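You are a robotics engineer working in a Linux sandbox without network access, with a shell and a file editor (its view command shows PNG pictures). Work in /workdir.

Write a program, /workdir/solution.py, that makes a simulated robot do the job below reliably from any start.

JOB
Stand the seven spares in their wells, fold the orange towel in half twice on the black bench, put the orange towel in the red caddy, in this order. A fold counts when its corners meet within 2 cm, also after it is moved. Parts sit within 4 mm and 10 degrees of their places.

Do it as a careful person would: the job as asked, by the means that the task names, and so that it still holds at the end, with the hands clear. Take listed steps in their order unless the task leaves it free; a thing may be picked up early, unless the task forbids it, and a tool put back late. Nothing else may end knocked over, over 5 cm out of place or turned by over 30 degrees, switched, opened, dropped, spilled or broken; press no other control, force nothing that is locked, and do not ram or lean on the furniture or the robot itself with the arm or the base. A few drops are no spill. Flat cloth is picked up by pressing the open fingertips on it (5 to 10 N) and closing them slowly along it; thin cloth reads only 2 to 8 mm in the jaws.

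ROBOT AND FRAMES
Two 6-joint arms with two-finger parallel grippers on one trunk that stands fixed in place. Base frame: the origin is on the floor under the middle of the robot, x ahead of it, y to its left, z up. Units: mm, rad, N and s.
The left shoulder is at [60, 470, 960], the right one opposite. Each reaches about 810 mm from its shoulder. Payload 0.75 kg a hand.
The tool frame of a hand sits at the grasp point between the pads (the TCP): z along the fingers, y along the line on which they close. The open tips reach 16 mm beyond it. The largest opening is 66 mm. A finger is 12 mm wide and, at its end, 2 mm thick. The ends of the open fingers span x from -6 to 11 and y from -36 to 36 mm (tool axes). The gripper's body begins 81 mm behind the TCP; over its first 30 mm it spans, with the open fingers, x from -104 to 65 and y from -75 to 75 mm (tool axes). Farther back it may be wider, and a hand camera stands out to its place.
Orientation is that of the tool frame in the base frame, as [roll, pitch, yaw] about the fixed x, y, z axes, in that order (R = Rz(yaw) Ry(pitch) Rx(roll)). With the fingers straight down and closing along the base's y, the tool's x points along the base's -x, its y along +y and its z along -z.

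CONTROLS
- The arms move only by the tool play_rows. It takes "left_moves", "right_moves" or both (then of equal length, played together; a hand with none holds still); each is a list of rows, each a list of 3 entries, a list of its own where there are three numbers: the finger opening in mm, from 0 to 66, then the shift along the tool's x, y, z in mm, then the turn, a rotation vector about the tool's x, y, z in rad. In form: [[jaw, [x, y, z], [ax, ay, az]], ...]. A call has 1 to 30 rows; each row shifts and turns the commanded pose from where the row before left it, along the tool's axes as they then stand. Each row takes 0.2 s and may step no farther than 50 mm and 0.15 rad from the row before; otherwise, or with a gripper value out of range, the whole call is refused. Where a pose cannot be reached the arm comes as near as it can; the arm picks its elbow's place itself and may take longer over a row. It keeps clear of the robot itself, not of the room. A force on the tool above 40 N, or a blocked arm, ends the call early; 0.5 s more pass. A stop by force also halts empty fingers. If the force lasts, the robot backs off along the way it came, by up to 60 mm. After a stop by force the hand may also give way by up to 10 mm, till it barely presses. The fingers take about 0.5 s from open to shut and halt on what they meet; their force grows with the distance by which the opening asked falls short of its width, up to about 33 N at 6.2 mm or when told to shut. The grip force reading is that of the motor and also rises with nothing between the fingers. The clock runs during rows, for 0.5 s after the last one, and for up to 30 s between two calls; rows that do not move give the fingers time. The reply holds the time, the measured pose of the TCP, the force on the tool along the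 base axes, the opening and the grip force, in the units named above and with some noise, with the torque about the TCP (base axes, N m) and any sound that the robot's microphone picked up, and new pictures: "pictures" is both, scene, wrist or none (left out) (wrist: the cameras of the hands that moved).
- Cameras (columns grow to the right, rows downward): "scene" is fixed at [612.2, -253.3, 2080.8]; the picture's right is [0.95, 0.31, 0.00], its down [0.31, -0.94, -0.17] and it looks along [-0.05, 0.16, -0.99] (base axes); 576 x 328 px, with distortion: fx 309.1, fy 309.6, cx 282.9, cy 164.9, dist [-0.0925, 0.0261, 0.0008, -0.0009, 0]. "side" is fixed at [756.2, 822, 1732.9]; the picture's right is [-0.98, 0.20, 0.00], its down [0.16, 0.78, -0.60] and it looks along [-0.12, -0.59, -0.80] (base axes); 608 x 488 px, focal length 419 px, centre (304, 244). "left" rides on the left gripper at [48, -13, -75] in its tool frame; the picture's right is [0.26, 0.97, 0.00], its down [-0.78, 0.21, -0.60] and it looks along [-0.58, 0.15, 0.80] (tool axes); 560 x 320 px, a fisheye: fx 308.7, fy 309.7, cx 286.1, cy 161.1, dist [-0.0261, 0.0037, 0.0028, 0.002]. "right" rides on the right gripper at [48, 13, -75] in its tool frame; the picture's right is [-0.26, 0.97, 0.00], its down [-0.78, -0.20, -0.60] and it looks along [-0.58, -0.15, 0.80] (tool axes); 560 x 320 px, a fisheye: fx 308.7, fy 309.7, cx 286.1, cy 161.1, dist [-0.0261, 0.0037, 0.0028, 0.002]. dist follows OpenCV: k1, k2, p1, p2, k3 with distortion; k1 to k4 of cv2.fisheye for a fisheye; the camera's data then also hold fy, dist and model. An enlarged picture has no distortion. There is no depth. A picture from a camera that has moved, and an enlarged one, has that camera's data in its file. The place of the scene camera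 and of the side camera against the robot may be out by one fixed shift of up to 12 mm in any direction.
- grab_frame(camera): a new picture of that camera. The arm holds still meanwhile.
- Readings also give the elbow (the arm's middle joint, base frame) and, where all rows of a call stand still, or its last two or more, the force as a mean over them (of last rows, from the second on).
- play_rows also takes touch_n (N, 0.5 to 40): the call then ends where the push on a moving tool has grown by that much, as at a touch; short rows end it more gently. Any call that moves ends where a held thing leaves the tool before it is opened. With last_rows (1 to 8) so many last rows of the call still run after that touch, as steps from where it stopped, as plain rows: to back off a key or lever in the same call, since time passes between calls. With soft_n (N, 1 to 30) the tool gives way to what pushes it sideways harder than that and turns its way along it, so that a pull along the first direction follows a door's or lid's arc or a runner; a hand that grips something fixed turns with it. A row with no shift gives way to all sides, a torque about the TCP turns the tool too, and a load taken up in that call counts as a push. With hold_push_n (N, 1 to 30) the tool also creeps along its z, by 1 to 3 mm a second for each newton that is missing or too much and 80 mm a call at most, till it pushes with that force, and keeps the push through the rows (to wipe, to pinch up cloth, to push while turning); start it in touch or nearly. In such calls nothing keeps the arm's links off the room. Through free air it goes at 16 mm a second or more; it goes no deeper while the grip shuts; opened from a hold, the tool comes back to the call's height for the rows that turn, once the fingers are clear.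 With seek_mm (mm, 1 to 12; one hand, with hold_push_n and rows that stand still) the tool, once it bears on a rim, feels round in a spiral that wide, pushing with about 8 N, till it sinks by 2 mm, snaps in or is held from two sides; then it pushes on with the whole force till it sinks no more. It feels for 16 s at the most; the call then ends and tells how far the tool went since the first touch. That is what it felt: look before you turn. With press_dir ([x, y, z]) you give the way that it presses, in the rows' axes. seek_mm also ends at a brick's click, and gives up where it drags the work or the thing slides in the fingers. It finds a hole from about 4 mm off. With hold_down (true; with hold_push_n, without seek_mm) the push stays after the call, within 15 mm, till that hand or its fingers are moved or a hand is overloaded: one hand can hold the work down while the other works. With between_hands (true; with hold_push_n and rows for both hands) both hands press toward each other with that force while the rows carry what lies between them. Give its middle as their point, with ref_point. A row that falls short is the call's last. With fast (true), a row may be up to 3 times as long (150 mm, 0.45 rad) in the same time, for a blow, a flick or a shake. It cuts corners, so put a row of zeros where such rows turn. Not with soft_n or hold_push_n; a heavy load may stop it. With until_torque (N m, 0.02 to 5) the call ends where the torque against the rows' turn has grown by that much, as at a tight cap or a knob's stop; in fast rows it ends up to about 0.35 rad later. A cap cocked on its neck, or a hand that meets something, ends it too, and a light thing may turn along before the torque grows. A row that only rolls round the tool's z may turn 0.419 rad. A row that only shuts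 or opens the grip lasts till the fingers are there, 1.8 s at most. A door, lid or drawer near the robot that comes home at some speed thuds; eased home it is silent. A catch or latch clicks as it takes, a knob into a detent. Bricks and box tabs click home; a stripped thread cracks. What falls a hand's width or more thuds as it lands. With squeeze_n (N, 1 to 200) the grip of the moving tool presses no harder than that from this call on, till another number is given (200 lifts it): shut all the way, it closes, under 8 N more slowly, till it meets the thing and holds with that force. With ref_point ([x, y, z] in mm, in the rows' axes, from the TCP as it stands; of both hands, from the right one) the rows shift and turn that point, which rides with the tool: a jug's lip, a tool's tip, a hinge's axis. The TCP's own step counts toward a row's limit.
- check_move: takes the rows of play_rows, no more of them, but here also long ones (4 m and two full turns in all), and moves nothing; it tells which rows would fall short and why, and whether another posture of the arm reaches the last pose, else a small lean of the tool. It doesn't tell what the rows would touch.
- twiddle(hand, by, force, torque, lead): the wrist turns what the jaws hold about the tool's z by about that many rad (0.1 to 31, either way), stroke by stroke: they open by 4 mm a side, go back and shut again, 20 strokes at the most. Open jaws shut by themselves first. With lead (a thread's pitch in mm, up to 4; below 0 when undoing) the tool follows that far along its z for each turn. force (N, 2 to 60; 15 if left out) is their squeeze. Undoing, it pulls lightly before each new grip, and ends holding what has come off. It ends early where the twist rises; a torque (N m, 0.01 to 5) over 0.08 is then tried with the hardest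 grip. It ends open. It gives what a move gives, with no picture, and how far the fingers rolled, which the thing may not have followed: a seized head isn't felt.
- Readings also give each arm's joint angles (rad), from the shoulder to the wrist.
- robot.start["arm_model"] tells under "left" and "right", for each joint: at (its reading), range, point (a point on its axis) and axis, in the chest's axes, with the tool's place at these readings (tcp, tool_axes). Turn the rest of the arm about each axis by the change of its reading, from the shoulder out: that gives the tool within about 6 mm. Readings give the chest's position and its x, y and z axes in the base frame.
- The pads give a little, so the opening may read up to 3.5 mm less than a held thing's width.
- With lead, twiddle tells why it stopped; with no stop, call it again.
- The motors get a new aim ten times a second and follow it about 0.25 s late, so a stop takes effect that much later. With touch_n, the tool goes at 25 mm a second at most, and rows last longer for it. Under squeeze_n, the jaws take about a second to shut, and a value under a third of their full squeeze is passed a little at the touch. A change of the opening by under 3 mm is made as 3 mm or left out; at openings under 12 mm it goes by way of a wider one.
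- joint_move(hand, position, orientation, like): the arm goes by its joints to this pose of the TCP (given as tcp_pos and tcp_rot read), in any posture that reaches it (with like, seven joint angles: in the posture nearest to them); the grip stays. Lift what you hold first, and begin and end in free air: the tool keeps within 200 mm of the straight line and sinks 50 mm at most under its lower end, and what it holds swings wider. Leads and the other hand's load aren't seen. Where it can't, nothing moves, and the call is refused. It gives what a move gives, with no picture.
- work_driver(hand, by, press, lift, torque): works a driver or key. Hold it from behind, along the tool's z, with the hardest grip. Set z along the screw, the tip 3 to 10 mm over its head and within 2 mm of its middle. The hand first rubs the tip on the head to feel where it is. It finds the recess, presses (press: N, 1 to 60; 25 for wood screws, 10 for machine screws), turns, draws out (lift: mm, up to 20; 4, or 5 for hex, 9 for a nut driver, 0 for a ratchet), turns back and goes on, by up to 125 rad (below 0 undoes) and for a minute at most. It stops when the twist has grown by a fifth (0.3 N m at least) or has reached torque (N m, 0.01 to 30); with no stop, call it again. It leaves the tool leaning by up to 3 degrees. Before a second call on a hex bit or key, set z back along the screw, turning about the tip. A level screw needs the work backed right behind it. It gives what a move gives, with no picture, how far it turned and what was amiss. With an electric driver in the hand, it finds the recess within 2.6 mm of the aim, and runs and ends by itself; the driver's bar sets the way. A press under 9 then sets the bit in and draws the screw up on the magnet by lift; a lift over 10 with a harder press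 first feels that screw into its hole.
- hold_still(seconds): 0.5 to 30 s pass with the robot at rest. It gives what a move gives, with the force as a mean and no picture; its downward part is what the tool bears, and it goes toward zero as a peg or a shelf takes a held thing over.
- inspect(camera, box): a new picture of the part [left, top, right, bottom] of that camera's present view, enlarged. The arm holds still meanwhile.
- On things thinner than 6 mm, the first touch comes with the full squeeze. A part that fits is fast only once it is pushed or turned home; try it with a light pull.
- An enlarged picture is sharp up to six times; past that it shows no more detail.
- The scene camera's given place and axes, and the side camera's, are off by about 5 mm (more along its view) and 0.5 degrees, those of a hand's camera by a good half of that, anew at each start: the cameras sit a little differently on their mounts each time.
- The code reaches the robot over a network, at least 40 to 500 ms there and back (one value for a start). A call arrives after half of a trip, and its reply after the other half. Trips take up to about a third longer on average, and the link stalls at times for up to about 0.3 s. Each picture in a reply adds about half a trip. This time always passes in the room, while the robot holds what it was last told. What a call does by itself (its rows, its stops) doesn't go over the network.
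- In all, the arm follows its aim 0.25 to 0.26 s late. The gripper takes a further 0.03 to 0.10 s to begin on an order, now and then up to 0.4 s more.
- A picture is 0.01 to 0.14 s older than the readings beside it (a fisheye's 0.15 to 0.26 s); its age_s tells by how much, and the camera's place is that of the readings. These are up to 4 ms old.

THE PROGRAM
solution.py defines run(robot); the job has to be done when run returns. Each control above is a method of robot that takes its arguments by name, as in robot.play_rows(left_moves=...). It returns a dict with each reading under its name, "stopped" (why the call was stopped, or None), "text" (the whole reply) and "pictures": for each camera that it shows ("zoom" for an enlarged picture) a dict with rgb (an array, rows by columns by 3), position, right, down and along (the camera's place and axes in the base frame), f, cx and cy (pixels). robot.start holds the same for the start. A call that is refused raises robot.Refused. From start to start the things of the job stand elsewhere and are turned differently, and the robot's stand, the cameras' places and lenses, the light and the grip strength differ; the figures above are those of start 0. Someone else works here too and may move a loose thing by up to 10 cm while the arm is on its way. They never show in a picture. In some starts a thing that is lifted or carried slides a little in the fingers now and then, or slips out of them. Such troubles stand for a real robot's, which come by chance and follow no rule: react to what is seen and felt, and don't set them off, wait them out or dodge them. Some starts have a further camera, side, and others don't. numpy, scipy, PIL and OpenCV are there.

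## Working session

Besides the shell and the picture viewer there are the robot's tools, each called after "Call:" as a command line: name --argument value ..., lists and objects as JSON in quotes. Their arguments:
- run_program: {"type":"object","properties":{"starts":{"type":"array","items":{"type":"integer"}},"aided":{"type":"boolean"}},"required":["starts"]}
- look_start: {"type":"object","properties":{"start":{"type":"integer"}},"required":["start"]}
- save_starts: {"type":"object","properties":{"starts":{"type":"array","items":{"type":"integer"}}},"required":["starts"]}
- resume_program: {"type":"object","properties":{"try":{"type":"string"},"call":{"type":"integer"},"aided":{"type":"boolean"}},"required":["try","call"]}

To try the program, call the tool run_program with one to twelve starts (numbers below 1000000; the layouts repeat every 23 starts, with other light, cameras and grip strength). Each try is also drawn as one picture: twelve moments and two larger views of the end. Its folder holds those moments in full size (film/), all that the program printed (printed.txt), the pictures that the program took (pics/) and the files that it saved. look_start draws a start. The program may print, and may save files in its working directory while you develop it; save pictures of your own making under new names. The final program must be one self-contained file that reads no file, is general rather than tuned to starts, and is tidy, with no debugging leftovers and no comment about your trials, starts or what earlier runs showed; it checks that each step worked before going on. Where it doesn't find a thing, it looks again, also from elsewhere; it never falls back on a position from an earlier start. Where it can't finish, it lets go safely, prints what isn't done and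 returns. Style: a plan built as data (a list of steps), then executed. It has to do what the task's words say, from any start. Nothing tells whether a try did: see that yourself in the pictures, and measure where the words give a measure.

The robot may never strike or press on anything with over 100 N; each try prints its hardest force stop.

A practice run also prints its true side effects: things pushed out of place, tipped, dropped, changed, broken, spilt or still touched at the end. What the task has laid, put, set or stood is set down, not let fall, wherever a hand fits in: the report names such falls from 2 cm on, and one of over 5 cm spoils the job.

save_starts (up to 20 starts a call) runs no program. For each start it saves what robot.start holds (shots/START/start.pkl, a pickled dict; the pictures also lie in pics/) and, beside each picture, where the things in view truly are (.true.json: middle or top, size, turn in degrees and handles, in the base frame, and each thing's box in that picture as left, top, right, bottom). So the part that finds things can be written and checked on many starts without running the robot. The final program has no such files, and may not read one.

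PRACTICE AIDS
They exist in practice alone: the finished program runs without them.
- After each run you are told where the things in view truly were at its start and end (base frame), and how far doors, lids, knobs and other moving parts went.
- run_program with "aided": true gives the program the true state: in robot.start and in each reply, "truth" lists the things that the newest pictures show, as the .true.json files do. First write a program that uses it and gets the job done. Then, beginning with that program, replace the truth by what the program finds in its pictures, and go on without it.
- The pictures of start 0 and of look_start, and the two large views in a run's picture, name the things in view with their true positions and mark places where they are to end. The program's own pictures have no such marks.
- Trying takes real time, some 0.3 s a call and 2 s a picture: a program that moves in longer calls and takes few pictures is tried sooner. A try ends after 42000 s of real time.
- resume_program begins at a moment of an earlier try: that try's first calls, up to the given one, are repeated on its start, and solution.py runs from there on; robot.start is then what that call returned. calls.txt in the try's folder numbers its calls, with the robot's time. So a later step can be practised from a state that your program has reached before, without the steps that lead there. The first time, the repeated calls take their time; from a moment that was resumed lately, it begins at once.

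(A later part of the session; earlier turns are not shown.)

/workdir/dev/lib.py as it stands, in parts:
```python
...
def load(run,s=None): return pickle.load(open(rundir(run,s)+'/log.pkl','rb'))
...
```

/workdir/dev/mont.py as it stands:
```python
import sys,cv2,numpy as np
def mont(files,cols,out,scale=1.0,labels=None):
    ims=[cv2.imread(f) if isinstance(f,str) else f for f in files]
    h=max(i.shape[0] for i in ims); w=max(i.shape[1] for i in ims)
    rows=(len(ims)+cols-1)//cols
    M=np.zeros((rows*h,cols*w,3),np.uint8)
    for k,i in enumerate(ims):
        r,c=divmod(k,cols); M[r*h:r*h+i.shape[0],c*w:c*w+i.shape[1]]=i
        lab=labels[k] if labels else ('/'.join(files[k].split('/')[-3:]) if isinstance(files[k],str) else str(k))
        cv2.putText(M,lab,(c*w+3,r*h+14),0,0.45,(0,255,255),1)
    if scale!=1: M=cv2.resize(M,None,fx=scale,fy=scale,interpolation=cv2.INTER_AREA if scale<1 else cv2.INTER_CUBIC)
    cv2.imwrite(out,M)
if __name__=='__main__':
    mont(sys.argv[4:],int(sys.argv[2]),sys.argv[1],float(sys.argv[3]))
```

```bash
cd /workdir; cat src/30_caddy.py src/35_spares.py src/40_fingers.py src/50_kinematics.py
```

```text
# ---------------------------------------------------------------- the caddy
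# Its axes: origin on the bench under its middle, x along the row of wells toward the widest, y toward that row.

CADDY_HALF = np.array([170.0, 150.0])
CADDY_FLOOR, RACK_TOP, CADDY_RIM, RIM_RADIUS = 4.0, 25.0, 30.0, 1.25
RACK_EDGE, WELL_ROW = 75.0, 110.5
WELLS = {  # place along the row, then the half width or the half sides
    "lamp carton": (-141.0, (12.0, 12.0)),
    "sealant stick": (-97.0, (14.0,)),
    "anode rod": (-54.0, (12.0,)),
    "drain valve": (-9.0, (15.0,)),
    "thermostat carton": (38.0, (14.0, 23.0)),
    "descaler bottle": (85.0, (18.0,)),
    "grease pot": (138.0, (22.0,)),
}
CORNER_SIGNS = np.array([[1, 1], [-1, 1], [-1, -1], [1, -1]], float)


def well_mouth(name):
    return np.array([WELLS[name][0], WELL_ROW, RACK_TOP])


def well_edges(name, step=3.5):
    mouth, half = well_mouth(name), WELLS[name][1]
    if len(half) == 1:
        return ring_edge(mouth, half[0], step)
    corners = mouth + np.column_stack([CORNER_SIGNS * half, np.zeros(4)])
    return joined([line_edge(corners[i - 1], corners[i], step) for i in range(4)])


def caddy_edges(eye):
    """The wells' mouths, the rack's edge and the outline of the rim."""
    edges = [well_edges(name) for name in WELLS]
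    edges.append(line_edge([-158, RACK_EDGE, RACK_TOP], [158, RACK_EDGE, RACK_TOP], 8))
    corners = np.column_stack([CORNER_SIGNS * (CADDY_HALF - RIM_RADIUS), np.full(4, CADDY_RIM - RIM_RADIUS)])
    for i in range(4):
        a, b = corners[i - 1], corners[i]
        points, tangents = line_edge(a + 14 * unit(b - a), b - 14 * unit(b - a), 8)
        outward = np.cross(tangents[0], UP)
        aside = unit(np.cross(tangents, eye - points)) * RIM_RADIUS
        if (eye - a) @ outward < 0:
            edges.append((points + aside, tangents))
        by_rack = points[:, 1] > RACK_EDGE + 6
        edges.append(((points - aside)[by_rack], tangents[by_rack]))
    return joined(edges)


def caddy_patches(eye):
    """Points on both sides of the borders of the caddy's red, with weights: positive on the red."""
    patches = []

    def add(a, b, weight):
        points = line_edge(a, b, 16)[0]
        patches.append((points, np.full(len(points), weight)))

    for gap in (4, 14):
        for i in range(4):
            a, b = CORNER_SIGNS[i - 1], CORNER_SIGNS[i]
            outward = (a + b) / 2
            near = (eye[:2] - a * CADDY_HALF) @ outward > 0
            add(*[at_height(c * CADDY_HALF + gap * outward, 0 if near else CADDY_RIM) for c in (a, b)], -1.0)
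            if outward[1] <= 0:
                ends = [np.minimum(c * (CADDY_HALF - gap), [np.inf, RACK_EDGE - 30]) for c in (a, b)]
                add(*[at_height(end, CADDY_RIM) for end in ends], 1.0)
        for y, z, weight in ((RACK_EDGE + gap, RACK_TOP, -1.0),
                             (RACK_EDGE - gap, CADDY_FLOOR if eye[1] < RACK_EDGE else RACK_TOP, 1.0)):
            add([-160, y, z], [160, y, z], weight)
    points, weights = joined(patches)
    return points, weights / len(weights)


def fit_caddy(view, anchor, freedom):
    """The best fit of the caddy within this freedom; the row of wells repeats, so shifts along it are tried."""
    best = Fit(view, caddy_edges, anchor, freedom, (8, 4, 2.5, 2))
    if best.score < 0.6 or length(freedom[:3]) > 12:
        patches = caddy_patches(anchor.inverse()(view.pose.p))
        rough = best_nudge(view, redness(view.rgb) * 2 - 1, *patches, anchor, freedom)
        for shift in (0, -7, 7, -14, 14):
            fit = Fit(view, caddy_edges, anchor, freedom, (12, 8, 5, 3, 2), rough * Pose([shift, 0, 0]))
            best = max(best, fit, key=lambda f: f.score)
        best = max(best, Fit(view, caddy_edges, anchor, freedom, (12, 8, 5, 3, 2), best.pose), key=lambda f: f.score)
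    return best


def spot_caddy(view):
    """Rough poses of the caddy in an overview, best first; its apparent size gives its height."""
    red = redness(view.rgb)
    count, labels, stats, _ = cv2.connectedComponentsWithStats(
        cv2.morphologyEx((red > 0.5).astype(np.uint8), cv2.MORPH_OPEN, np.ones((5, 5))))
    tray = (2 * CADDY_HALF[0], CADDY_HALF[1] + RACK_EDGE)
    found = []
    for label in 1 + np.argsort(-stats[1:, cv2.CC_STAT_AREA])[:4]:
        spots = view.on_plane(np.argwhere(labels == label)[:, ::-1], view.pose.p[2] - 1000)
        middle, sides, angle = cv2.minAreaRect(spots[:, :2].astype(np.float32))
        if min(sides) < 60:
            continue
        along = math.radians(angle + 90 * (sides[0] < sides[1]))
        centre = view.pose.p + (at_height(middle, view.pose.p[2] - 1000) - view.pose.p) * tray[0] / max(sides)
        for flip in (0, math.pi):
            guess = Pose(centre, about_z(along + flip)) * Pose([0, CADDY_HALF[1] - tray[1] / 2, -CADDY_RIM])
            found.append(fit_caddy(view, guess, loose(25, 25, 60, spin=0.05)))
    return [fit.pose for fit in sorted(found, key=lambda f: -f.score)]


# ---------------------------------------------------------------- the spares
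# A spare's axes: origin in the middle of its foot, z toward its top.

COLOURS = ("blue", "green", "red", "yellow", "pale", "grey")


class Shape:
    """A spare's looks: edges to fit, and surface spots with their colours."""

    def facing(self, points, eye):
        """Which surface points the shape itself doesn't hide from the eye."""
        ray = points[:, None] + unit(eye - points)[:, None] * np.array([1, 2, 4, 7, 10, 14, 19, 25, 33, 44.0])[:, None]
        return ~self.inside(ray).any(axis=1)

    def edges(self, eye):
        points, tangents = joined([self.creases] + self.flanks(eye))
        shown = self.facing(points, eye)
        return points[shown], tangents[shown]

    def patches(self, eye):
        """The spots in sight, their colours and their shares of the outline's area."""
        points, areas, colours = self.spots
        share = np.maximum(np.sum(areas * unit(eye - points), axis=1), 0) * self.facing(points, eye)
        return points[share > 0], colours[share > 0], share[share > 0] / share.sum()

    def lying(self, roll, lift):
        return Pose([-self.height / 2, 0, lift], turn([0, math.pi / 2, 0]) @ about_z(roll))


class Turned(Shape):
    """A round spare. Each band is (low z, high z, low radius, high radius, colour of its side, colour of its top)."""

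    round = True

    def __init__(self, grip_height, *bands):
        self.bands, self.grip_height = bands, grip_height
        self.height, self.radius = bands[-1][1], max(band[2] for band in bands)
        self.half = np.full(2, self.radius)
        rings = {(z, r) for low, high, r0, r1, _, _ in bands for z, r in ((low, r0), (high, r1))}
        self.creases = joined([ring_edge([0, 0, z], r, 3.0) for z, r in sorted(rings)])
        spots = []
        for (low, high, r0, r1, side, top), above in zip(bands, [band[2] for band in bands[1:]] + [0]):
            spots += self.band_spots((r0, low), (r1, high), side)
            if top:
                spots += self.band_spots((r1, high), (above, high), top)
        self.spots = joined(spots + self.band_spots((0, 0), (bands[0][2], 0), bands[0][4]))
        self.stances = {"standing": [Pose()], "lying": [self.lying(0, self.radius)],
                        "upside down": [Pose([0, 0, self.height], turn([0, math.pi, 0]))]}

    @staticmethod
    def band_spots(start, end, colour):
        spots = []
        profile, _ = line_edge(start, end, 6)
        dr, dz = np.subtract(end, start) / len(profile)
        for r, z in profile:
            points, tangents = ring_edge([0, 0, z], r, 7)
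            areas = (np.cross(tangents, UP) * dz - UP * dr) * 2 * math.pi * r / len(points)
            spots.append((points, areas, np.full(len(points), COLOURS.index(colour))))
        return spots

    def inside(self, points):
        radius = np.interp(points[..., 2], [z for band in self.bands for z in band[:2]],
                           [r for band in self.bands for r in band[2:4]], 0, 0)
        return np.hypot(points[..., 0], points[..., 1]) < radius - 0.15

    def flanks(self, eye):
        lines, away = [], max(length(eye[:2]), 1e-6)
        for low, high, r0, r1, _, _ in self.bands:
            cosine = (r0 + (r1 - r0) * (eye[2] - low) / (high - low)) / away
            if abs(cosine) < 0.9:
                for side in (-1, 1):
                    out = level(heading(eye) + side * math.acos(cosine))
                    lines.append(line_edge(out * r0 + UP * low, out * r1 + UP * high, 3.0 * length(eye) / away))
        return lines


class Carton(Shape):
    """A box-shaped spare of one colour."""

    round = False

    def __init__(self, grip_height, sides, height, colour):
        self.half, self.height, self.grip_height = np.array(sides) / 2, height, grip_height
        self.radius = length(self.half)
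        foot = np.column_stack([CORNER_SIGNS * self.half, np.zeros(4)])
        top = foot + UP * height
        self.creases = joined([line_edge(a, b, 3.0) for i in range(4)
                               for a, b in ((foot[i - 1], foot[i]), (top[i - 1], top[i]), (foot[i], top[i]))])
        faces = [(foot[i - 1], foot[i] - foot[i - 1], UP * height) for i in range(4)]
        faces += [(top[2], top[3] - top[2], top[1] - top[2]), (foot[2], foot[1] - foot[2], foot[3] - foot[2])]
        grid = np.array(list(itertools.product((0.12, 0.37, 0.63, 0.88), repeat=2)))
        self.spots = joined([(corner + grid @ [a, b], np.tile(np.cross(a, b) / 16, (16, 1)),
                              np.full(16, COLOURS.index(colour))) for corner, a, b in faces])
        self.stances = {"standing": [Pose()], "upside down": [],
                        "lying": [self.lying(0, self.half[0]), self.lying(math.pi / 2, self.half[1])][:len(set(sides))]}

    def inside(self, points):
        return np.all(np.abs(points - UP * self.height / 2) < np.append(self.half, self.height / 2) - 0.05, axis=-1)

    def flanks(self, eye):
        return []


SPARES = {
    "grease pot": Turned(40, (0, 37, 21, 21, "grey", None), (37, 48, 21, 21, "blue", "blue")),
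    "descaler bottle": Turned(48, (0, 22, 17, 17, "grey", None), (22, 46, 17, 17, "green", None),
                              (46, 56, 17, 17, "grey", None), (56, 68, 17, 9, "pale", None),
                              (68, 84, 10.5, 10.5, "green", "green")),
    "thermostat carton": Carton(48, (26, 44), 70, "yellow"),
    "drain valve": Turned(42, (0, 26, 14, 14, "yellow", None), (26, 36, 15.2, 15.2, "yellow", "yellow"),
                          (36, 47, 8, 8, "yellow", None), (47, 56, 15, 15, "red", "red")),
    "anode rod": Turned(54, (0, 85, 11, 11, "grey", "pale"), (85, 97, 3, 3, "grey", "pale")),
    "sealant stick": Turned(46, (0, 52, 13, 13, "red", None), (52, 72, 12.4, 12.4, "grey", "grey")),
    "lamp carton": Carton(42, (22, 22), 55, "blue"),
}


# ---------------------------------------------------------------- the gripper's shape

FINGER_SECTIONS = np.array([  # z, least x, greatest x, thickness; tool axes
    [16.5, -5, 5, 2], [2, -6, 10, 6], [-13, -8, 14.5, 11], [-28, -10, 18.5, 17],
    [-43, -12, 23, 23], [-49, -13, 29, 24], [-57, -14, 31, 24], [-66, -15, 28, 24], [-81, -17, 28, 24]])


def finger_shade(view, camera, width, margin):
    """Mask of the pixels that the fingers hide; camera is the camera's pose in the tool's axes."""
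    mask, to_camera = np.zeros(view.rgb.shape[:2], np.uint8), camera.inverse()
    for side in (-1, 1):
        rings = [[(x, side * (width / 2 + y), z) for x in (low, high) for y in (0, thick)]
                 for z, low, high, thick in FINGER_SECTIONS]
        for near, far in zip(rings, rings[1:]):
            pixels = np.clip(view.lens(to_camera(near + far)), -8000, 8000)
            cv2.fillConvexPoly(mask, cv2.convexHull(np.round(pixels).astype(np.int32)), 1)
    size = 2 * int(round(margin * view.focal[0] / 100)) + 1
    return cv2.dilate(mask, cv2.getStructuringElement(cv2.MORPH_ELLIPSE, (size, size)))


# ---------------------------------------------------------------- arm kinematics

class Linkage:
    """The geometry of one arm: waist, shoulder, elbow and a three-axis wrist."""

    def __init__(self, model, chest):
        joints = [i for i, (low, high) in enumerate(model["range"]) if high > low]
        undo, points, axes = Pose(chest), [], []
        for i in joints:
            point, axis = np.array(model["point"][i]), unit(model["axis"][i])
            points.append(undo(point))
            axes.append(np.round(undo.R @ axis))
            back = turn(-axis * model["at"][i])
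            undo = undo * Pose(point - back @ point, back)
        self.joints, self.points = joints, np.array(points)
        self.signs, self.axes = np.sum(axes, axis=1), np.abs(axes)
        self.limits = np.sort(np.array(model["range"])[joints] * self.signs[:, None])
        self.tcp = undo(model["tcp"])
        self.shoulder = self.points[1]
        self.upper = self.points[2] - self.points[1]
        self.fore = length(self.points[4] - self.points[2])
        self.hand = length(self.tcp - self.points[4])
        self.span = length(self.upper) + self.fore

    def chain(self, q):
        """The tool's pose, and each joint's place and axis, at these joint angles."""
        pose, points, axes = Pose(), [], []
        for point, axis, angle in zip(self.points, self.axes, q):
            points.append(pose(point))
            axes.append(pose.R @ axis)
            R = turn(axis * angle)
            pose = pose * Pose(point - R @ point, R)
        return pose * Pose(self.tcp), np.array(points), np.array(axes)

    def forward(self, q):
        return self.chain(q)[0]

    def jacobian(self, q, point=None):
        pose, points, axes = self.chain(q)
        return np.vstack([np.cross(axes, (pose.p if point is None else point) - points).T, axes.T])

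    def inverse(self, pose):
        """Joint angles for a tool pose, with the elbow up and the wrist bent downward."""
        wrist = pose.p - self.hand * pose.R[:, 2] - self.shoulder
        upper, slant = length(self.upper), math.atan2(self.upper[0], self.upper[2])
        far = float(np.clip(length(wrist), 60.0, self.span - 1e-6))
        bend = math.acos((far ** 2 - upper ** 2 - self.fore ** 2) / (2 * upper * self.fore))
        lift = math.atan2(self.fore * math.sin(bend), upper + self.fore * math.cos(bend))
        waist, elbow = heading(wrist), bend + slant
        shoulder = math.atan2(length(wrist[:2]), wrist[2]) - lift - slant
        W = (about_z(waist) @ turn([0, shoulder + elbow, 0])).T @ pose.R
        return np.array([waist, shoulder, elbow, math.atan2(W[1, 2], W[0, 2]),
                         math.acos(np.clip(W[2, 2], -1, 1)), math.atan2(W[2, 1], -W[2, 0])])

    def ease(self, pose):
        """How far the pose is from the limits of the arm, in rad; negative where it can't be held well."""
        q = self.inverse(pose)
        stretch = (self.span - 8 - length(pose.p - self.hand * pose.R[:, 2] - self.shoulder)) / 100
        return float(min(np.min(q - self.limits[:, 0]) - 0.12, np.min(self.limits[:, 1] - q) - 0.12,
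                         q[4] - 0.2, 1.5 - abs(q[3]), stretch))
```

```bash
cd /workdir; cat src/60_survey.py src/70_rig.py
```

```text
# ---------------------------------------------------------------- calibration

def carried(lever):
    """Maps a nudge about one point to the same motion about a point that lies lever away."""
    shift = np.eye(6)
    shift[:3, 3:] = np.cross(np.eye(3), lever).T
    return shift


def in_axes(R):
    return np.kron(np.eye(2), R)


class Survey:
    """Joint least-squares estimate of the joints' offsets, the cameras' mounts, the bench's height and the landmarks."""

    JITTER = np.diag([0.35, 0.35, 0.35, 0.002, 0.002, 0.002]) ** 2

    def __init__(self, links):
        self.links, self.blocks, self.sightings = links, {}, []
        self.mean, self.sigma, self.x = np.zeros(0), np.zeros(0), np.zeros(0)
        self.spread = np.zeros((0, 0))
        for hand in links:
            self.declare(("joints", hand), np.zeros(6), [0.02, 0.02, 0.02, 0.05, 0.04, 0.05])
            self.declare(("base", hand), np.zeros(3), [3.0, 3.0, 2.0])
            self.declare(("mount", hand), np.zeros(6), [2.5, 2.5, 3.0, 0.006, 0.006, 0.006])
        self.declare(("mount", "scene"), np.zeros(6), [9, 9, 14, 0.01, 0.01, 0.01])

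    def declare(self, key, mean, sigma):
        self.blocks[key] = slice(len(self.x), len(self.x) + len(mean))
        self.mean, self.x = np.append(self.mean, mean), np.append(self.x, mean)
        self.sigma = np.append(self.sigma, sigma)
        self.spread = block_diag(self.spread, np.diag(np.square(sigma)))

    def __getitem__(self, key):
        return self.x[self.blocks[key]]

    @property
    def bench(self):
        return float(self["bench"][0])

    def new_landmark(self, pose, sigma=30.0):
        """Registers a thing that stands on the bench and returns its key."""
        if "bench" not in self.blocks:
            self.declare("bench", [pose.p[2]], [60.0])
        key = ("landmark", len(self.blocks))
        self.declare(key, [pose.p[0], pose.p[1], heading(pose.R[:, 0])], [sigma, sigma, 0.2])
        return key

    def landmark(self, key):
        x, y, angle = self[key]
        return Pose([x, y, self.bench], about_z(angle))

    def camera(self, source):
        """The true pose of the camera that took a picture, and how the unknowns nudge it."""
        name, q, given = source
        mount = given.nudged(self["mount", name])
        if q is None:
            return mount, {("mount", name): np.eye(6)}
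        q = q + self["joints", name]
        tool = self.links[name].forward(q)
        pose = tool * mount
        return pose.shifted(self["base", name]), {("mount", name): in_axes(tool.R), ("base", name): np.eye(6, 3),
                                                  ("joints", name): self.links[name].jacobian(q, pose.p)}

    def slope(self, source, point, key=None):
        """How the unknowns nudge a thing at this point against the camera."""
        camera, nudges = self.camera(source)
        slope = np.zeros((6, len(self.x)))
        for block, nudge in nudges.items():
            slope[:, self.blocks[block]] = -carried(point - camera.p) @ nudge
        slope[2, self.blocks["bench"]] = 1
        if key:
            slope[[0, 1, 5], self.blocks[key]] = np.eye(3)
        return slope

    def jitter(self, view, point):
        shift = carried(point - view.pose.p)
        return shift @ self.JITTER @ shift.T * (0.1 if view.source[1] is None else 1.0)

    def freedom(self, view, point, key=None, extra=None):
        """How far from its expected pose a thing may appear in this picture."""
        slope = self.slope(view.source, point, key)
        spread = 2 * (slope @ self.spread @ slope.T + self.jitter(view, point))
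        return np.linalg.cholesky(spread if extra is None else spread + extra @ extra.T)

    def add(self, key, fit):
        """Takes in a sighting of a landmark and solves anew."""
        view, to_camera = fit.view, in_axes(fit.view.pose.R.T)
        soften = np.linalg.inv(np.eye(6) + fit.firmness @ self.jitter(view, fit.pose.p))
        self.sightings.append((key, view.source, view.pose.inverse() * fit.pose,
                               to_camera @ soften @ fit.firmness @ to_camera.T, to_camera @ soften @ fit.push))
        self.solve()
        self.refresh(view)

    def refresh(self, view):
        view.pose = self.camera(view.source)[0]
        return view

    def withdraw(self, view):
        """Forgets what was seen in this picture."""
        self.sightings = [sighting for sighting in self.sightings if sighting[1] is not view.source]
        self.solve()

    def solve(self):
        for _ in range(6):
            if self.improve() < 0.02:
                break

    def improve(self):
        normal, push = np.diag(self.sigma ** -2.0), (self.mean - self.x) / self.sigma ** 2
        for sighting in self.sightings:
            key, source, seen, firmness, pull = sighting
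            camera, thing = self.camera(source)[0], self.landmark(key)
            slope = in_axes(camera.R.T) @ self.slope(source, thing.p, key)
            pull = pull - firmness @ (camera.inverse() * thing).minus(seen)
            misfit = pull @ np.linalg.solve(firmness + np.diag([1e-3] * 3 + [10.0] * 3), pull)
            weight = 1.0 if sighting is self.sightings[-1] else 1 / (1 + misfit / 30)
            normal += weight * slope.T @ firmness @ slope
            push += weight * slope.T @ pull
        self.spread = np.linalg.inv(normal)
        step = self.spread @ push
        self.x = self.x + step
        return float(np.max(np.abs(step) / self.sigma))


# ---------------------------------------------------------------- moving and looking

HANDS = ("left", "right")
OPEN = 66.0
FINGERS_DOWN = np.diag([-1.0, 1.0, -1.0])
STICTION = np.array([0.004, 0.008, 0.005, 0.0, 0.001, 0.004])  # rad by which a joint trails its command


class Unfinished(Exception):
    """A step that can't be completed."""


def hand_axes(facing, lean=(0.0, 0.0, 0.0)):
    """Fingers down with the camera looking along the heading facing, then leaned so that the tips swing along lean."""
    return turn(np.cross(lean, UP)) @ about_z(facing) @ FINGERS_DOWN


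class Arm:
    """One arm's state. Poses are true ones, save aim, which is the pose last commanded."""

    def __init__(self, name, link, survey):
        self.name, self.link, self.survey = name, link, survey
        self.jaw, self.aim = OPEN, None
        self.trim = np.zeros(6)

    def read(self, reply):
        self.read_pose = Pose(reply[self.name + "_tcp_pos"],
                              Rotation.from_euler("xyz", reply[self.name + "_tcp_rot"]).as_matrix())
        self.q = self.link.inverse(self.read_pose)
        self.width = reply[self.name + "_width"]
        self.force = np.array(reply.get(self.name + "_mean force", reply[self.name + "_contact_force"]))

    @property
    def offsets(self):
        return self.survey["joints", self.name]

    @property
    def pose(self):
        return self.link.forward(self.q + self.offsets).shifted(self.survey["base", self.name])

    def joints_for(self, pose):
        """What the joints read when the tool truly stands at this pose."""
        return self.link.inverse(pose.shifted(-self.survey["base", self.name])) - self.offsets

    def droop(self, q):
        """By how much the joints hang below their command."""
        out = length((self.link.chain(q)[1][4] - self.link.shoulder)[:2])
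        return np.array([0.0, 0.003 + 0.02 * out / 1000, 0.009 * math.sin(q[1] + q[2]), 0.0, 0.0, 0.0])

    def command(self, pose):
        q = self.joints_for(pose)
        return q - self.droop(q)

    @property
    def goal(self):
        """The true pose that the present command asks for."""
        q = self.link.inverse(self.aim) - self.trim
        return self.link.forward(q + self.droop(q) + self.offsets).shifted(self.survey["base", self.name])

    def forget_aim(self, droop=1.0):
        self.aim, self.trim = self.link.forward(self.q - droop * self.droop(self.q)), np.zeros(6)

    def ease(self, *poses):
        return min(self.link.ease(pose) for pose in poses)

    def outward(self, point):
        return unit(at_height(np.asarray(point) - self.link.shoulder, 0))

    def polar(self, pose):
        """A pose as bearing, radius and height round the waist, with the hand's lean and spin against that bearing."""
        away = pose.p - self.link.shoulder
        R = about_z(-heading(away)) @ pose.R
        axis = np.cross(-UP, R[:, 2])
        swing = unit(axis) * math.atan2(length(axis), -R[2, 2])
        return np.array([heading(away), length(away[:2]), pose.p[2], swing[0], swing[1],
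                         heading(-(turn(-swing) @ R)[:, 0])])

    def from_polar(self, polar):
        bearing, radius, z, swing_x, swing_y, spin = polar
        return Pose(at_height(self.link.shoulder + radius * level(bearing), z),
                    about_z(bearing) @ turn([swing_x, swing_y, 0]) @ about_z(spin) @ FINGERS_DOWN)

    def line_to(self, end):
        start = self.goal
        return lambda s: start.toward(end, s)

    def swing_to(self, end):
        start, end = self.polar(self.goal), self.polar(end)
        return lambda s: self.from_polar(start + s * (end - start))

    def rest_pose(self):
        """Folded over the robot's own stand, out of the overhead camera's way."""
        return self.from_polar([-math.copysign(1.45, self.link.shoulder[1]), 230, self.link.shoulder[2] + 70, 0, 0, 0])


class Rig:
    """The robot's controls, in calibrated terms."""

    def __init__(self, robot):
        self.robot, start = robot, robot.start
        links = {hand: Linkage(start["arm_model"][hand], start["chest position"]) for hand in HANDS}
        self.survey = Survey(links)
        self.arms = [Arm(hand, links[hand], self.survey) for hand in HANDS]
        self.lenses = {name: View(picture) for name, picture in start["pictures"].items()}
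        self.read(start)
        for arm in self.arms:
            arm.aim = arm.read_pose
            arm.mount = arm.read_pose.inverse() * self.lenses[arm.name].pose

    def read(self, reply):
        self.reply = reply
        for arm in self.arms:
            arm.read(reply)

    def play(self, commands, jaws=None, **options):
        """Plays lists of joint commands, one list per arm; returns why they were stopped, or None."""
        count = len(next(iter(commands.values())))
        for first in range(0, count, 30):
            moves = {}
            for arm, joints in commands.items():
                rows = moves[arm.name + "_moves"] = []
                for i in range(first, min(first + 30, count)):
                    aim = arm.aim if joints[i] is None else arm.link.forward(joints[i])
                    step, arm.aim = arm.aim.inverse() * aim, aim
                    arm.jaw = arm.jaw if jaws is None else float(np.clip(jaws[i], 0, OPEN))
                    rows.append([arm.jaw, np.round(step.p, 4).tolist(), np.round(turn_of(step.R), 6).tolist()])
            self.read(self.robot.play_rows(**moves, **options))
            if self.reply["stopped"] or "hold_push_n" in options:
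                for arm in commands:
                    arm.forget_aim()
            if self.reply["stopped"]:
                return self.reply["stopped"]
        return None

    def follow(self, paths, speed=200.0, rest=1, **options):
        """Moves arms together along paths, each a function from 0..1 to true poses, easing in and out."""
        marks = np.linspace(0, 1, 41)
        cost = np.full(40, 1e-6)
        for path in paths.values():
            poses = [path(s) for s in marks]
            steps = np.array([b.minus(a) for a, b in zip(poses, poses[1:])])
            cost = np.maximum.reduce([cost, np.linalg.norm(steps[:, :3], axis=1) / (0.2 * speed),
                                      np.linalg.norm(steps[:, 3:], axis=1) / min(0.125, speed / 1000)])
        total = np.append(0, np.cumsum(cost))
        count = int(math.ceil(total[-1])) + 2
        pace = np.minimum(1, np.minimum(np.arange(count) + 1, count - np.arange(count)) / 3)
        stations = np.interp(np.cumsum(pace) / pace.sum() * total[-1], total, marks)
        commands = {}
        for arm, path in paths.items():
            before, commands[arm] = arm.command(path(0)), []
            for s in stations:
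                q = arm.command(path(s))
                arm.trim, before = np.clip(arm.trim + 2 * (q - before), -STICTION, STICTION), q
                commands[arm].append(q + arm.trim)
            commands[arm] += [None] * rest
        return self.play(commands, **options)

    def line(self, arm, pose, speed=120.0, **options):
        return self.follow({arm: arm.line_to(pose)}, speed, **options)

    def swing(self, arm, pose, speed=210.0, **options):
        return self.follow({arm: arm.swing_to(pose)}, speed, **options)

    def settle(self, goals, within=1.5, tries=4):
        """Corrects the commands till each arm stands at its goal."""
        for _ in range(tries):
            errors = {arm: goal.minus(arm.pose) for arm, goal in goals.items()}
            paths = {arm: arm.line_to(arm.goal.nudged(0.8 * error)) for arm, error in errors.items()
                     if length(error * [1, 1, 0.5, 40, 40, 40]) > within}
            if not paths or self.follow(paths, 60.0):
                return

    def grip(self, arms, jaw, rows=3, **options):
        return self.play({arm: [None] * rows for arm in arms}, [jaw] * rows, **options)

    def park(self, *arms):
        """Draws arms up and in, then round to their rest."""
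        arms = [arm for arm in arms if length(arm.pose.p - arm.rest_pose().p) > 40]
        if not arms:
            return
        tucked = {arm: arm.from_polar([arm.polar(arm.goal)[0], *arm.polar(arm.rest_pose())[1:]]) for arm in arms}
        self.follow({arm: arm.swing_to(tucked[arm]) for arm in arms}, 210.0, rest=0)
        self.follow({arm: arm.swing_to(arm.rest_pose()) for arm in arms}, 210.0)

    def calibrated(self, view, arm):
        """Gives a picture its camera's true pose and, for a hand's camera, the fingers' shade."""
        view.source = (arm.name, arm.q, arm.mount) if arm else ("scene", None, self.lenses["scene"].pose)
        self.survey.refresh(view)
        if arm:
            view.hidden = finger_shade(view, arm.pose.inverse() * view.pose, arm.width, 2.5)
        return view

    def look(self, arm=None):
        """A new picture from an arm's camera, or from the overhead one."""
        name = arm.name if arm else "scene"
        reply = self.robot.grab_frame(camera=name)
        return self.with_pose(View(reply["pictures"][name]), arm)

    def with_pose(self, view, arm):
        if arm:
            arm.q = arm.link.inverse(view.pose * arm.mount.inverse())
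        return self.calibrated(view, arm)

    def zoom(self, points, arm=None, margin=15.0):
        """An enlarged picture that takes in these points."""
        name = arm.name if arm else "scene"
        wide = self.calibrated(copy.copy(self.lenses[name]), arm)
        pixels = wide.pixels(np.atleast_2d(points))
        pad = margin * wide.focal[0] / length(np.mean(np.atleast_2d(points), axis=0) - wide.pose.p)
        middle = np.clip((pixels.min(axis=0) + pixels.max(axis=0)) / 2, 0, wide.size)
        half = np.maximum(np.ptp(pixels, axis=0) / 2 + pad, wide.size / 12)
        box = np.concatenate([np.maximum(middle - half, 0), np.minimum(middle + half, wide.size)])
        reply = self.robot.inspect(camera=name, box=[int(round(v)) for v in box])
        return self.with_pose(View(reply["pictures"]["zoom"]), arm)
```

```bash
cd /workdir; cat src/80_scene.py; cat dev/x_base.py dev/lib.py dev/ed.py dev/show.py
```

```text
# ---------------------------------------------------------------- the workplace

class Workplace:
    """What is known of the bench and the things on it."""

    def __init__(self, robot):
        self.rig = Rig(robot)
        self.survey, self.arms = self.rig.survey, self.rig.arms
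        self.caddy_key = None

    @property
    def bench(self):
        return self.survey.bench

    @property
    def caddy(self):
        return self.survey.landmark(self.caddy_key)


def caddy_corners(pose):
    return pose(np.column_stack([CORNER_SIGNS * CADDY_HALF, np.full(4, CADDY_RIM / 2)]))


def find_caddy(work):
    """Finds the caddy, and by it the bench's height, from overhead."""
    rig = work.rig
    for _ in range(3):
        rig.park(*work.arms)
        for rough in spot_caddy(rig.look())[:3]:
            view = rig.zoom(caddy_corners(rough), margin=30)
            ray = np.append(unit(rough.p - view.pose.p), np.zeros(3))
            fit = fit_caddy(view, rough, np.column_stack([loose(6, 6, 0, 0.01, 0.03), 40 * ray]))
            if fit.score > 0.45:
                work.caddy_key = work.survey.new_landmark(fit.pose)
                work.survey.add(work.caddy_key, fit)
                return
    raise Unfinished("the red caddy was not found")


def sight_caddy(work, view):
    """Fits the caddy in a picture and, where that works, improves the calibration by it."""
    fit = fit_caddy(view, work.caddy, work.survey.freedom(view, work.caddy.p, work.caddy_key))
    good = fit.score > 0.45 and fit.share > 0.12 and fit.strain < 6
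    note("caddy", view.source[0], fit.score, fit.share, fit.strain, good)
    if good:
        work.survey.add(work.caddy_key, fit)
    return good


def aimed(arm, eye, target, roll=0.0):
    """The tool pose that puts the hand's camera at eye with the target showing between the fingertips."""
    sight = arm.mount.R @ unit([0.0, -0.2, 1.0])
    wanted = unit(target - eye)
    R = hand_axes(heading(wanted))
    axis = np.cross(R @ sight, wanted)
    R = turn(wanted * roll) @ turn(unit(axis) * math.asin(length(axis))) @ R
    return Pose(eye - R @ arm.mount.p, R)


def calibration_pose(work, arm, target, steepest):
    """The reachable view of a target that tells most about the arm, or else the one that looks down most steeply."""
    survey, bearing = work.survey, heading(target - arm.link.shoulder)
    best = (-np.inf, None)
    for swing, radius, height, roll in itertools.product(
            (-0.9, -0.45, 0, 0.45, 0.9), (220, 330, 440, 540), (230, 320, 410), (-0.7, 0, 0.7)):
        eye = at_height(arm.link.shoulder + radius * level(bearing + swing), work.bench + height)
        pose = aimed(arm, eye, target, roll)
        steepness = height / length(target - eye)
        if arm.ease(pose) < 0.1 or steepness < 0.38 or not in_free_air(work, arm, pose):
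            continue
        slope = survey.slope((arm.name, arm.link.inverse(pose), arm.mount), eye)[:, :survey.blocks["mount", "scene"].start]
        spread = slope @ survey.spread[:slope.shape[1], :slope.shape[1]] @ slope.T
        gain = np.linalg.slogdet(spread + survey.JITTER)[1] - length(target - eye) / 500
        best = max(best, (min(steepness, 0.85) - abs(roll) - abs(swing) if steepest else gain, pose), key=lambda b: b[0])
    return best[1]


def in_free_air(work, arm, pose):
    """Whether a hand at this pose is well clear of the bench's things, the robot's stand and the other arm's rest."""
    others = [other.rest_pose().p for other in work.arms if other is not arm]
    over_stand = pose.p[0] < 260 and abs(pose.p[1]) < 700
    return (pose.p[2] > work.bench + (200 if over_stand else 145) and length((pose.p - others[0])[:2]) > 330
            and length((pose.p - arm.link.shoulder)[:2]) > 200)


def calibrate(work, arm, count=7):
    """Looks at the caddy from several sides to learn the arm's joint offsets and its camera's mount."""
    rig, views = work.rig, []
    for attempt in range(count + 4):
        target = work.caddy([0, 60 - 7 * attempt, RACK_TOP])
        rig.swing(arm, calibration_pose(work, arm, target, steepest=attempt == 0), rest=2)
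        far = length(arm.pose.p - target) > 400
        view = rig.zoom(caddy_corners(work.caddy), arm, 40 if views else 90) if far else rig.look(arm)
        if sight_caddy(work, view):
            views.append(view)
        if len(views) == count:
            break
    if len(views) < 4:
        raise Unfinished(f"the {arm.name} hand's camera can't make out the caddy")
    for view in views:
        work.survey.withdraw(view)
        sight_caddy(work, work.survey.refresh(view))


import pickle, time, os
LOG=[]
class Rec:
    def __init__(s,robot):
        s.r=robot; s.start=robot.start; s.last=robot.start; s.Refused=robot.Refused
        LOG.append(('start',{},s.strip(robot.start)))
    def strip(s,d):
        o=dict(d); o['pictures']={c:{k:(cv2.imencode('.png',v[...,::-1])[1] if k=='rgb' else v) for k,v in p.items()} for c,p in (d.get('pictures') or {}).items()}
        return o
    def __getattr__(s,n):
        f=getattr(s.r,n)
        def g(**k):
            t=time.time(); d=f(**k); o=s.strip(d); o['wall']=time.time()-t; LOG.append((n,k,o))
            if 'left_tcp_pos' in d: s.last=d
            return d
        return g
def save(): pickle.dump(LOG,open('log.pkl','wb'))
def tag(**k): LOG[-1][2].update(k)
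def rpose(d,h): return Pose(d[h+'_tcp_pos'],Rotation.from_euler('xyz',d[h+'_tcp_rot']).as_matrix())
def xtool(yaw,tilt=0,side=0):
    return about_z(yaw)@turn([side,0,0])@turn([0,-tilt,0])@np.diag([-1.,1,-1])
def xrows(a,b,jaw,step=40,astep=0.12):
    w=turn_of(a.R.T@b.R)
    n=int(max(1,np.ceil(length(b.p-a.p)/step),np.ceil(length(w)/astep)))
    out=[];R=a.R
    for i in range(n):
        out.append([float(jaw),(R.T@(b.p-a.p)/n).tolist(),(w/n).tolist()]); R=R@turn(w/n)
    return out
class X:
    def __init__(s,r,h): s.r=r; s.h=h; s.c=rpose(r.last,h); s.jaw=66
    def go(s,T,still=2,step=40,**k):
        rows=xrows(s.c,T,s.jaw,step)+[[s.jaw,[0,0,0],[0,0,0]]]*still
        while len(rows)>30: s.r.play_rows(**{s.h+'_moves':rows[:30]}); rows=rows[30:]
        d=s.r.play_rows(**{s.h+'_moves':rows},**k); s.c=T; tag(cmd=(s.h,T.p,T.R)); return d
    def jm(s,T):
        d=s.r.joint_move(hand=s.h,position=T.p.tolist(),orientation=Rotation.from_matrix(T.R).as_euler('xyz').tolist()); s.c=T; tag(cmd=(s.h,T.p,T.R)); return d
def xzoom(r,cam,view,P,rad):
    px=view.pixels(np.array(P,float)); h=rad*view.focal[0]/length(np.array(P)-view.pose.p)
    b=[px[0]-h,px[1]-h,px[0]+h,px[1]+h]
    b=[int(round(np.clip(v,0,m))) for v,m in zip(b,list(view.size)*2)]
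    try: return r.inspect(camera=cam,box=b)
    except r.Refused as e: print('refused',b,e)
def truths(d): return {t['name']+('T' if 'top' in t else ''):t for t in d.get('truth',[])}
def fmt(a):
    if isinstance(a,Pose): return fmt(a.p)+fmt(np.degrees(Rotation.from_matrix(a.R).as_euler('xyz')))
    if isinstance(a,(float,np.floating)): return '%.2f'%a
    if isinstance(a,np.ndarray): return np.array2string(a,precision=1,suppress_small=True,max_line_width=200).replace('\n','')
    if isinstance(a,(list,tuple)): return '('+' '.join(fmt(x) for x in a)+')'
    return str(a)
def note(*a):
    n=sum(1 for x in LOG if x[0] not in('start','check_move'))
    NOTES.append('[%d] '%n+' '.join(fmt(x) for x in a))
NOTES=[]
def save():
    pickle.dump(LOG,open('log.pkl','wb')); open('notes.txt','w').write('\n'.join(NOTES)+'\n')
TN={'grease pot':'grease pot','descaler bottle':'small descaler bottle','thermostat carton':'yellow thermostat carton','drain valve':'drain valve','anode rod':'anode rod','sealant stick':'sealant stick','lamp carton':'blue lamp carton'}
def tspare(T,n):
    t=T[TN[n]]; return Pose(t['centre'][:2]+[t['foot_top_z'][0]],about_z(np.radians(t['yaw']+90)))
_wp=Rig.with_pose
def _wp2(self,view,arm):
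    v=_wp(self,view,arm); tag(vpose=(v.pose.p,v.pose.R),arm=arm and arm.name,tool=arm and (arm.pose.p,arm.pose.R),width=arm and arm.width,bench=self.survey.bench if 'bench' in self.survey.blocks else None); return v
Rig.with_pose=_wp2
import glob,pickle,json,sys,os
sys.path.insert(0,'/workdir/dev')
for _f in sorted(glob.glob('/workdir/src/*.py')): exec(compile(open(_f).read(),_f,'exec'))
from mont import mont
np.set_printoptions(precision=2,suppress=True,linewidth=170)
def dec(p):
    p=dict(p)
    if p['rgb'].ndim<3: p['rgb']=cv2.imdecode(p['rgb'],1)[...,::-1]
    return p
def rundir(run,s=None): return glob.glob(f'/workdir/runs/{int(run):03d}_'+('*' if s is None else f'start{s}'))[0]
def load(run,s=None): return pickle.load(open(rundir(run,s)+'/log.pkl','rb'))
def wr(n,rgb): cv2.imwrite('/workdir/view/'+n,np.ascontiguousarray(rgb[...,::-1]) if rgb.ndim==3 else rgb)
def rpose(d,h): return Pose(d[h+'_tcp_pos'],Rotation.from_euler('xyz',d[h+'_tcp_rot']).as_matrix())
def truths(L):
    T={}
    for n,k,o in L[:6]:
        for t in o.get('truth',[]): T.setdefault(t['name']+('T' if 'top' in t else ''),t)
    return T
def tcaddy(T):
    c=T['red caddyT']; return Pose(c['top'],about_z(np.radians(c['yaw']+90)))*Pose([0,36,-4])
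def draw(v,P,col=(0,255,0),im=None,sc=1):
    if im is None: im=cv2.resize(v.rgb[...,::-1],None,fx=sc,fy=sc,interpolation=cv2.INTER_CUBIC)
    for p in v.pixels(P):
        q=np.round((p+.5)*sc-.5).astype(int)
        if 0<=q[0]<im.shape[1] and 0<=q[1]<im.shape[0]: im[q[1]:q[1]+1+(sc<2),q[0]:q[0]+1+(sc<2)]=col
    return im
def note(*a): print(*a)
TN={'grease pot':'grease pot','descaler bottle':'small descaler bottle','thermostat carton':'yellow thermostat carton','drain valve':'drain valve','anode rod':'anode rod','sealant stick':'sealant stick','lamp carton':'blue lamp carton'}
def tspare(T,n):
    t=T[TN[n]]; return Pose(t['centre'][:2]+[t['foot_top_z'][0]],about_z(np.radians(t['yaw']+90)))
def lview(o):
    v=View(dec(list(o['pictures'].values())[0])); v.pose=Pose(*o['vpose'])
    if o['arm']: v.hidden=finger_shade(v,Pose(*o['tool']).inverse()*v.pose,o['width'],2.5)
    return v
def sub(f,a,b):
    f=find(f); s=open(f).read(); assert s.count(a)==1,(f,a[:80],s.count(a)); open(f,'w').write(s.replace(a,b))
def find(f):
    import glob
    return f if '/' in f else glob.glob('/workdir/src/'+f+'*')[0]
def swap(f,name,new):
    """replace top-level def/class, or 'Class.method'"""
    import ast
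    f=find(f); s=open(f).read(); body=ast.parse(s).body
    for part in name.split('.'):
        node=[n for n in body if getattr(n,'name',None)==part][0]; body=node.body
    L=s.split('\n'); a=min([node.lineno]+[d.lineno for d in node.decorator_list])-1; b=node.end_lineno
    if not new:
        while b<len(L)-1 and not L[b].strip(): b+=1
    open(f,'w').write('\n'.join(L[:a]+(new.rstrip('\n').lstrip('\n').split('\n') if new else [])+L[b:]))
from lib import *
run,s=sys.argv[1],sys.argv[2]; a=int(sys.argv[3]) if len(sys.argv)>3 else 0; b=int(sys.argv[4]) if len(sys.argv)>4 else 9999
mode=sys.argv[5] if len(sys.argv)>5 else 'show'
L=load(run,s); ims=[];lab=[]; n=-1
for nm,k,o in L:
    n+=nm!='check_move'
    if a<=n<=b and (mode!='show' or o.get('what')=='show'):
        for c,p in o['pictures'].items():
            cam=k.get('camera',c)
            if mode not in('show','all') and cam not in mode: continue
            im=dec(p)['rgb'][...,::-1]; f=min(400/im.shape[1],270/im.shape[0]); ims.append(cv2.resize(im,None,fx=f,fy=f,interpolation=cv2.INTER_AREA)); lab.append(f'{n} {cam}')
print(len(ims),'wall',sum(o.get('wall',0) for _,_,o in L))
mont(ims[:24],4,'/workdir/view/a.png',labels=lab)
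```

```bash
cd /workdir; cat dev/x_towel.py dev/x5.py dev/x6.py dev/t10.py dev/mont.py; ls runs/010_start22 runs/009_start21; ls shots/0 shots/0/pics; python3 -c "
import json
d=json.load(open('shots/0/pics/000_scene.true.json'))
print(json.dumps(d)[:5000])"
```

```text
def xreach(arm,p,facing,extra=0):
    out=arm.outward(p)
    for t in np.arange(0,1.4,.02):
        T=Pose(p,hand_axes(facing,out*t))
        if arm.ease(T)>0.08+extra: return T
    raise Unfinished('reach %s'%p)
def xfacing(arm,p,closing):
    b=heading(arm.outward(p)); return b+wrap(closing+math.pi/2-b,math.pi)
def xtowel(w,label=''):
    r=w.rig.robot
    t=truths(r.last).get('orange towel') or w.tw
    w.rig.zoom(np.array(t['centre']),margin=270); t=truths(LOG[-1][2])['orange towel']; w.tw=t; tag(what='show')
    if 'side' in w.rig.lenses: xzoom(r,'side',w.rig.lenses['side'],t['centre'],260); tag(what='show')
    c=np.array(t['own_corners']); note(label,c.astype(int).tolist(),{k:v for k,v in t.items() if k not in('own_corners','corners','name','centre')}); return c
def st(w,arm,label): note(label,arm.name,arm.pose.p-[0,0,w.bench],'goal',arm.goal.p-[0,0,w.bench],'F',arm.force,'w',arm.width,w.rig.reply[arm.name+'_grasp_force'],w.rig.reply['stopped'],w.rig.reply['clock'])
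def xpinch(w,goals,jaw=40,push=7):
    rig=w.rig; arms=list(goals)
    for a in arms: a.jaw=jaw
    rig.follow({a:a.swing_to(T.shifted(UP*150)) for a,T in goals.items()})
    rig.follow({a:a.line_to(T.shifted(UP*12)) for a,T in goals.items()})
    rig.settle({a:T.shifted(UP*12) for a,T in goals.items()})
    for a in arms: st(w,a,'hover')
    rig.play({a:[None]*12 for a in arms},hold_push_n=push)
    for a in arms: st(w,a,'press')
    jaws=list(np.linspace(jaw,0,10))+[0,0]
    rig.play({a:[None]*len(jaws) for a in arms},jaws,hold_push_n=push,pictures='wrist'); tag(what='show')
    for a in arms: st(w,a,'closed')
    note(rig.reply['text'][-300:])
exec(open('/workdir/dev/x_towel.py').read())
def xfold(w,arm,a,b,closing,height):
    rig=w.rig
    f=xfacing(arm,(a+b)/2,closing)
    xpinch(w,{arm:xreach(arm,at_height(a,w.bench+18),f)})
    def path(s):
        t=s*math.pi
        return xreach(arm,at_height((a+b)/2+(a-b)/2*math.cos(t),w.bench+20+12*s+height*math.sin(t)),f)
    rig.line(arm,path(.08)); st(w,arm,'up')
    rig.follow({arm:lambda s:path(.08+s*.42)},100,pictures='wrist'); tag(what='show'); st(w,arm,'mid'); xtowel(w,'mid')
    rig.follow({arm:lambda s:path(.5+s*.5)},100,pictures='wrist'); tag(what='show'); st(w,arm,'end'); rig.settle({arm:path(1)}); xtowel(w,'end')
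    rig.grip([arm],40); rig.line(arm,path(1).shifted(UP*120)); rig.park(arm)
def run(robot):
    r=Rec(robot)
    try:
        w=Workplace(r); S=w.survey; rig=w.rig; L,R=w.arms; w.tw=truths(robot.start)['orange towel']
        find_caddy(w); calibrate(w,R,6); note(w.caddy); rig.park(R)
        c=xtowel(w,'start')
        a,b=(c[2]+c[3])/2,(c[0]+c[1])/2; d=unit(b-a)
        xfold(w,R,a+d*20,b-d*20,heading(d),150)
        c2=xtowel(w,'fold1')
        a,b=c[1]-d*100,c[0]-d*100; e=unit(b-a)
        xfold(w,R,a+e*12,b-e*12,heading(e),90)
        c2=xtowel(w,'fold2')
    finally: save()
def run(robot):
    r=Rec(robot)
    try:
        w=Workplace(r); S=w.survey; rig=w.rig; L,R=w.arms; T=truths(robot.start)
        find_caddy(w); calibrate(w,L,6); note(w.caddy)
        for n in SPARES:
            P=tspare(T,n); k=0
            for az in (0,.7,-.7,1.4,-1.4,2,-2):
                eye=P.p+UP*185-level(heading(L.outward(P.p))+az)*290
                pose=aimed(L,eye,P.p+UP*60)
                if L.ease(pose)<0.05 or eye[0]<230: continue
                rig.swing(L,pose.shifted(UP*60)); rig.line(L,pose,rest=3); rig.zoom(P([[0,0,0],[0,0,SPARES[n].height]]),L,25); tag(what=n); rig.line(L,pose.shifted(UP*60)); k+=1
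                if k==2: break
        pickle.dump((S.blocks,S.x),open('survey.pkl','wb'))
    finally: save()
from lib import *
best={}
for s in (22,11):
    L=load(10,s); T=truths(L)
    for n,k,o in L:
        if o.get('what') in SPARES:
            nm=o['what']; sh=SPARES[nm]; v=lview(o); P=tspare(T,nm); P.p[2]=o['bench']
            f=max([Fit(v,sh.edges,P.shifted([a,b,0]),loose(8,8,1,0.005,.03),(30,20,12,8,4,3)) for a in(-5,0,5) for b in (-5,0,5)],key=lambda f:f.score); print(s,nm,round(f.score,2),f.pose.p-P.p)
            c=f.pose([0,0,sh.height/2]); d=unit(c-v.pose.p); x=unit(np.cross(d,UP)); y=np.cross(d,x)
            u=copy.copy(v); u.pose=Pose(v.pose.p,np.column_stack([x,y,d])); u.focal=np.full(2,length(c-v.pose.p)*5.5); u.centre=np.array([140,290.]); 
            g=np.stack(np.meshgrid(np.arange(280.),np.arange(580.)),-1); u.rgb=sample(v.rgb,v.pixels(v.pose.p+u.rays(g)*300)); u.rgb=(255*(u.rgb/255)**.7).astype(np.uint8)
            best.setdefault(nm,[]).append((f.score,draw(u,f.pose(sh.edges(f.pose.inverse()(v.pose.p))[0]))))
ims=[b[1] for n in best for b in sorted(best[n],key=lambda b:-b[0])[:(1 if 'carton' in n else 2)]]
mont(ims,6,'/workdir/view/a.png')
import sys,cv2,numpy as np
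def mont(files,cols,out,scale=1.0,labels=None):
    ims=[cv2.imread(f) if isinstance(f,str) else f for f in files]
    h=max(i.shape[0] for i in ims); w=max(i.shape[1] for i in ims)
    rows=(len(ims)+cols-1)//cols
    M=np.zeros((rows*h,cols*w,3),np.uint8)
    for k,i in enumerate(ims):
        r,c=divmod(k,cols); M[r*h:r*h+i.shape[0],c*w:c*w+i.shape[1]]=i
        lab=labels[k] if labels else ('/'.join(files[k].split('/')[-3:]) if isinstance(files[k],str) else str(k))
        cv2.putText(M,lab,(c*w+3,r*h+14),0,0.45,(0,255,255),1)
    if scale!=1: M=cv2.resize(M,None,fx=scale,fy=scale,interpolation=cv2.INTER_AREA if scale<1 else cv2.INTER_CUBIC)
    cv2.imwrite(out,M)
if __name__=='__main__':
    mont(sys.argv[4:],int(sys.argv[2]),sys.argv[1],float(sys.argv[3]))
runs/009_start21:
calls.txt
film
film.png
log.pkl
notes.txt
pics
printed.txt
solution.py

runs/010_start22:
calls.txt
film
film.png
log.pkl
notes.txt
pics
printed.txt
solution.py
survey.pkl
shots/0:
pics
start.pkl

shots/0/pics:
000_left.json
000_left.png
000_left.true.json
000_right.json
000_right.png
000_right.true.json
000_scene.json
000_scene.png
000_scene.true.json
000_side.json
000_side.png
000_side.true.json
{"time_s": 0.0, "things": [{"name": "grease pot", "centre": [616.0, 390.0, 761.0], "size": [42.0, 42.0, 48.0], "yaw": 169.0, "tilt": 0, "foot_top_z": [737.0, 785.0], "box": [321, 80, 332, 92]}, {"name": "small descaler bottle", "centre": [665.0, 169.0, 779.0], "size": [34.0, 34.0, 84.0], "yaw": -12.0, "tilt": 0, "foot_top_z": [737.0, 821.0], "box": [319, 127, 327, 138]}, {"name": "yellow thermostat carton", "centre": [484.0, 342.0, 772.0], "size": [44.0, 26.0, 70.0], "yaw": 51.0, "tilt": 0, "foot_top_z": [737.0, 807.0], "box": [291, 79, 302, 94]}, {"name": "drain valve", "centre": [375.0, 391.0, 765.0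], "size": [28.0, 32.0, 56.0], "yaw": 23.0, "tilt": 0, "foot_top_z": [737.0, 793.0], "box": [274, 66, 280, 75]}, {"name": "anode rod", "centre": [540.0, 325.0, 785.0], "size": [22.0, 22.0, 97.0], "yaw": -77.0, "tilt": 0, "foot_top_z": [737.0, 834.0], "box": [304, 86, 310, 98]}, {"name": "sealant stick", "centre": [389.0, 493.0, 773.0], "size": [26.0, 26.0, 72.0], "yaw": 89.0, "tilt": 0, "foot_top_z": [737.0, 809.0], "box": [284, 46, 289, 59]}, {"name": "blue lamp carton", "centre": [492.0, 274.0, 764.0], "size": [22.0, 22.0, 55.0], "yaw": 52.0, "tilt": 0, "foot_top_z": [737.0, 792.0], "box": [290, 95, 297, 105]}, {"name": "orange towel", "centre": [505.0, 7.0, 741.0], "corners": [[385.0, -198.0, 740.0], [638.0, -187.0, 742.0], [619.0, 211.0, 740.0], [375.0, 200.0, 740.0]], "top_z": 754.0, "own_corners": [[385.0, -198.0, 740.0], [638.0, -187.0, 742.0], [619.0, 211.0, 740.0], [375.0, 200.0, 740.0]], "lies_open": 0.97, "box": [238, 110, 315, 207]}, {"name": "black bench", "top": [664.0, -25.0, 737.0], "size": [1180.0, 680.0], "yaw": -92.0}, {"name": "red caddy", "top": [513.0, -415.0, 741.0], "size": [218.0, 330.0], "yaw": -92.0}]}
```

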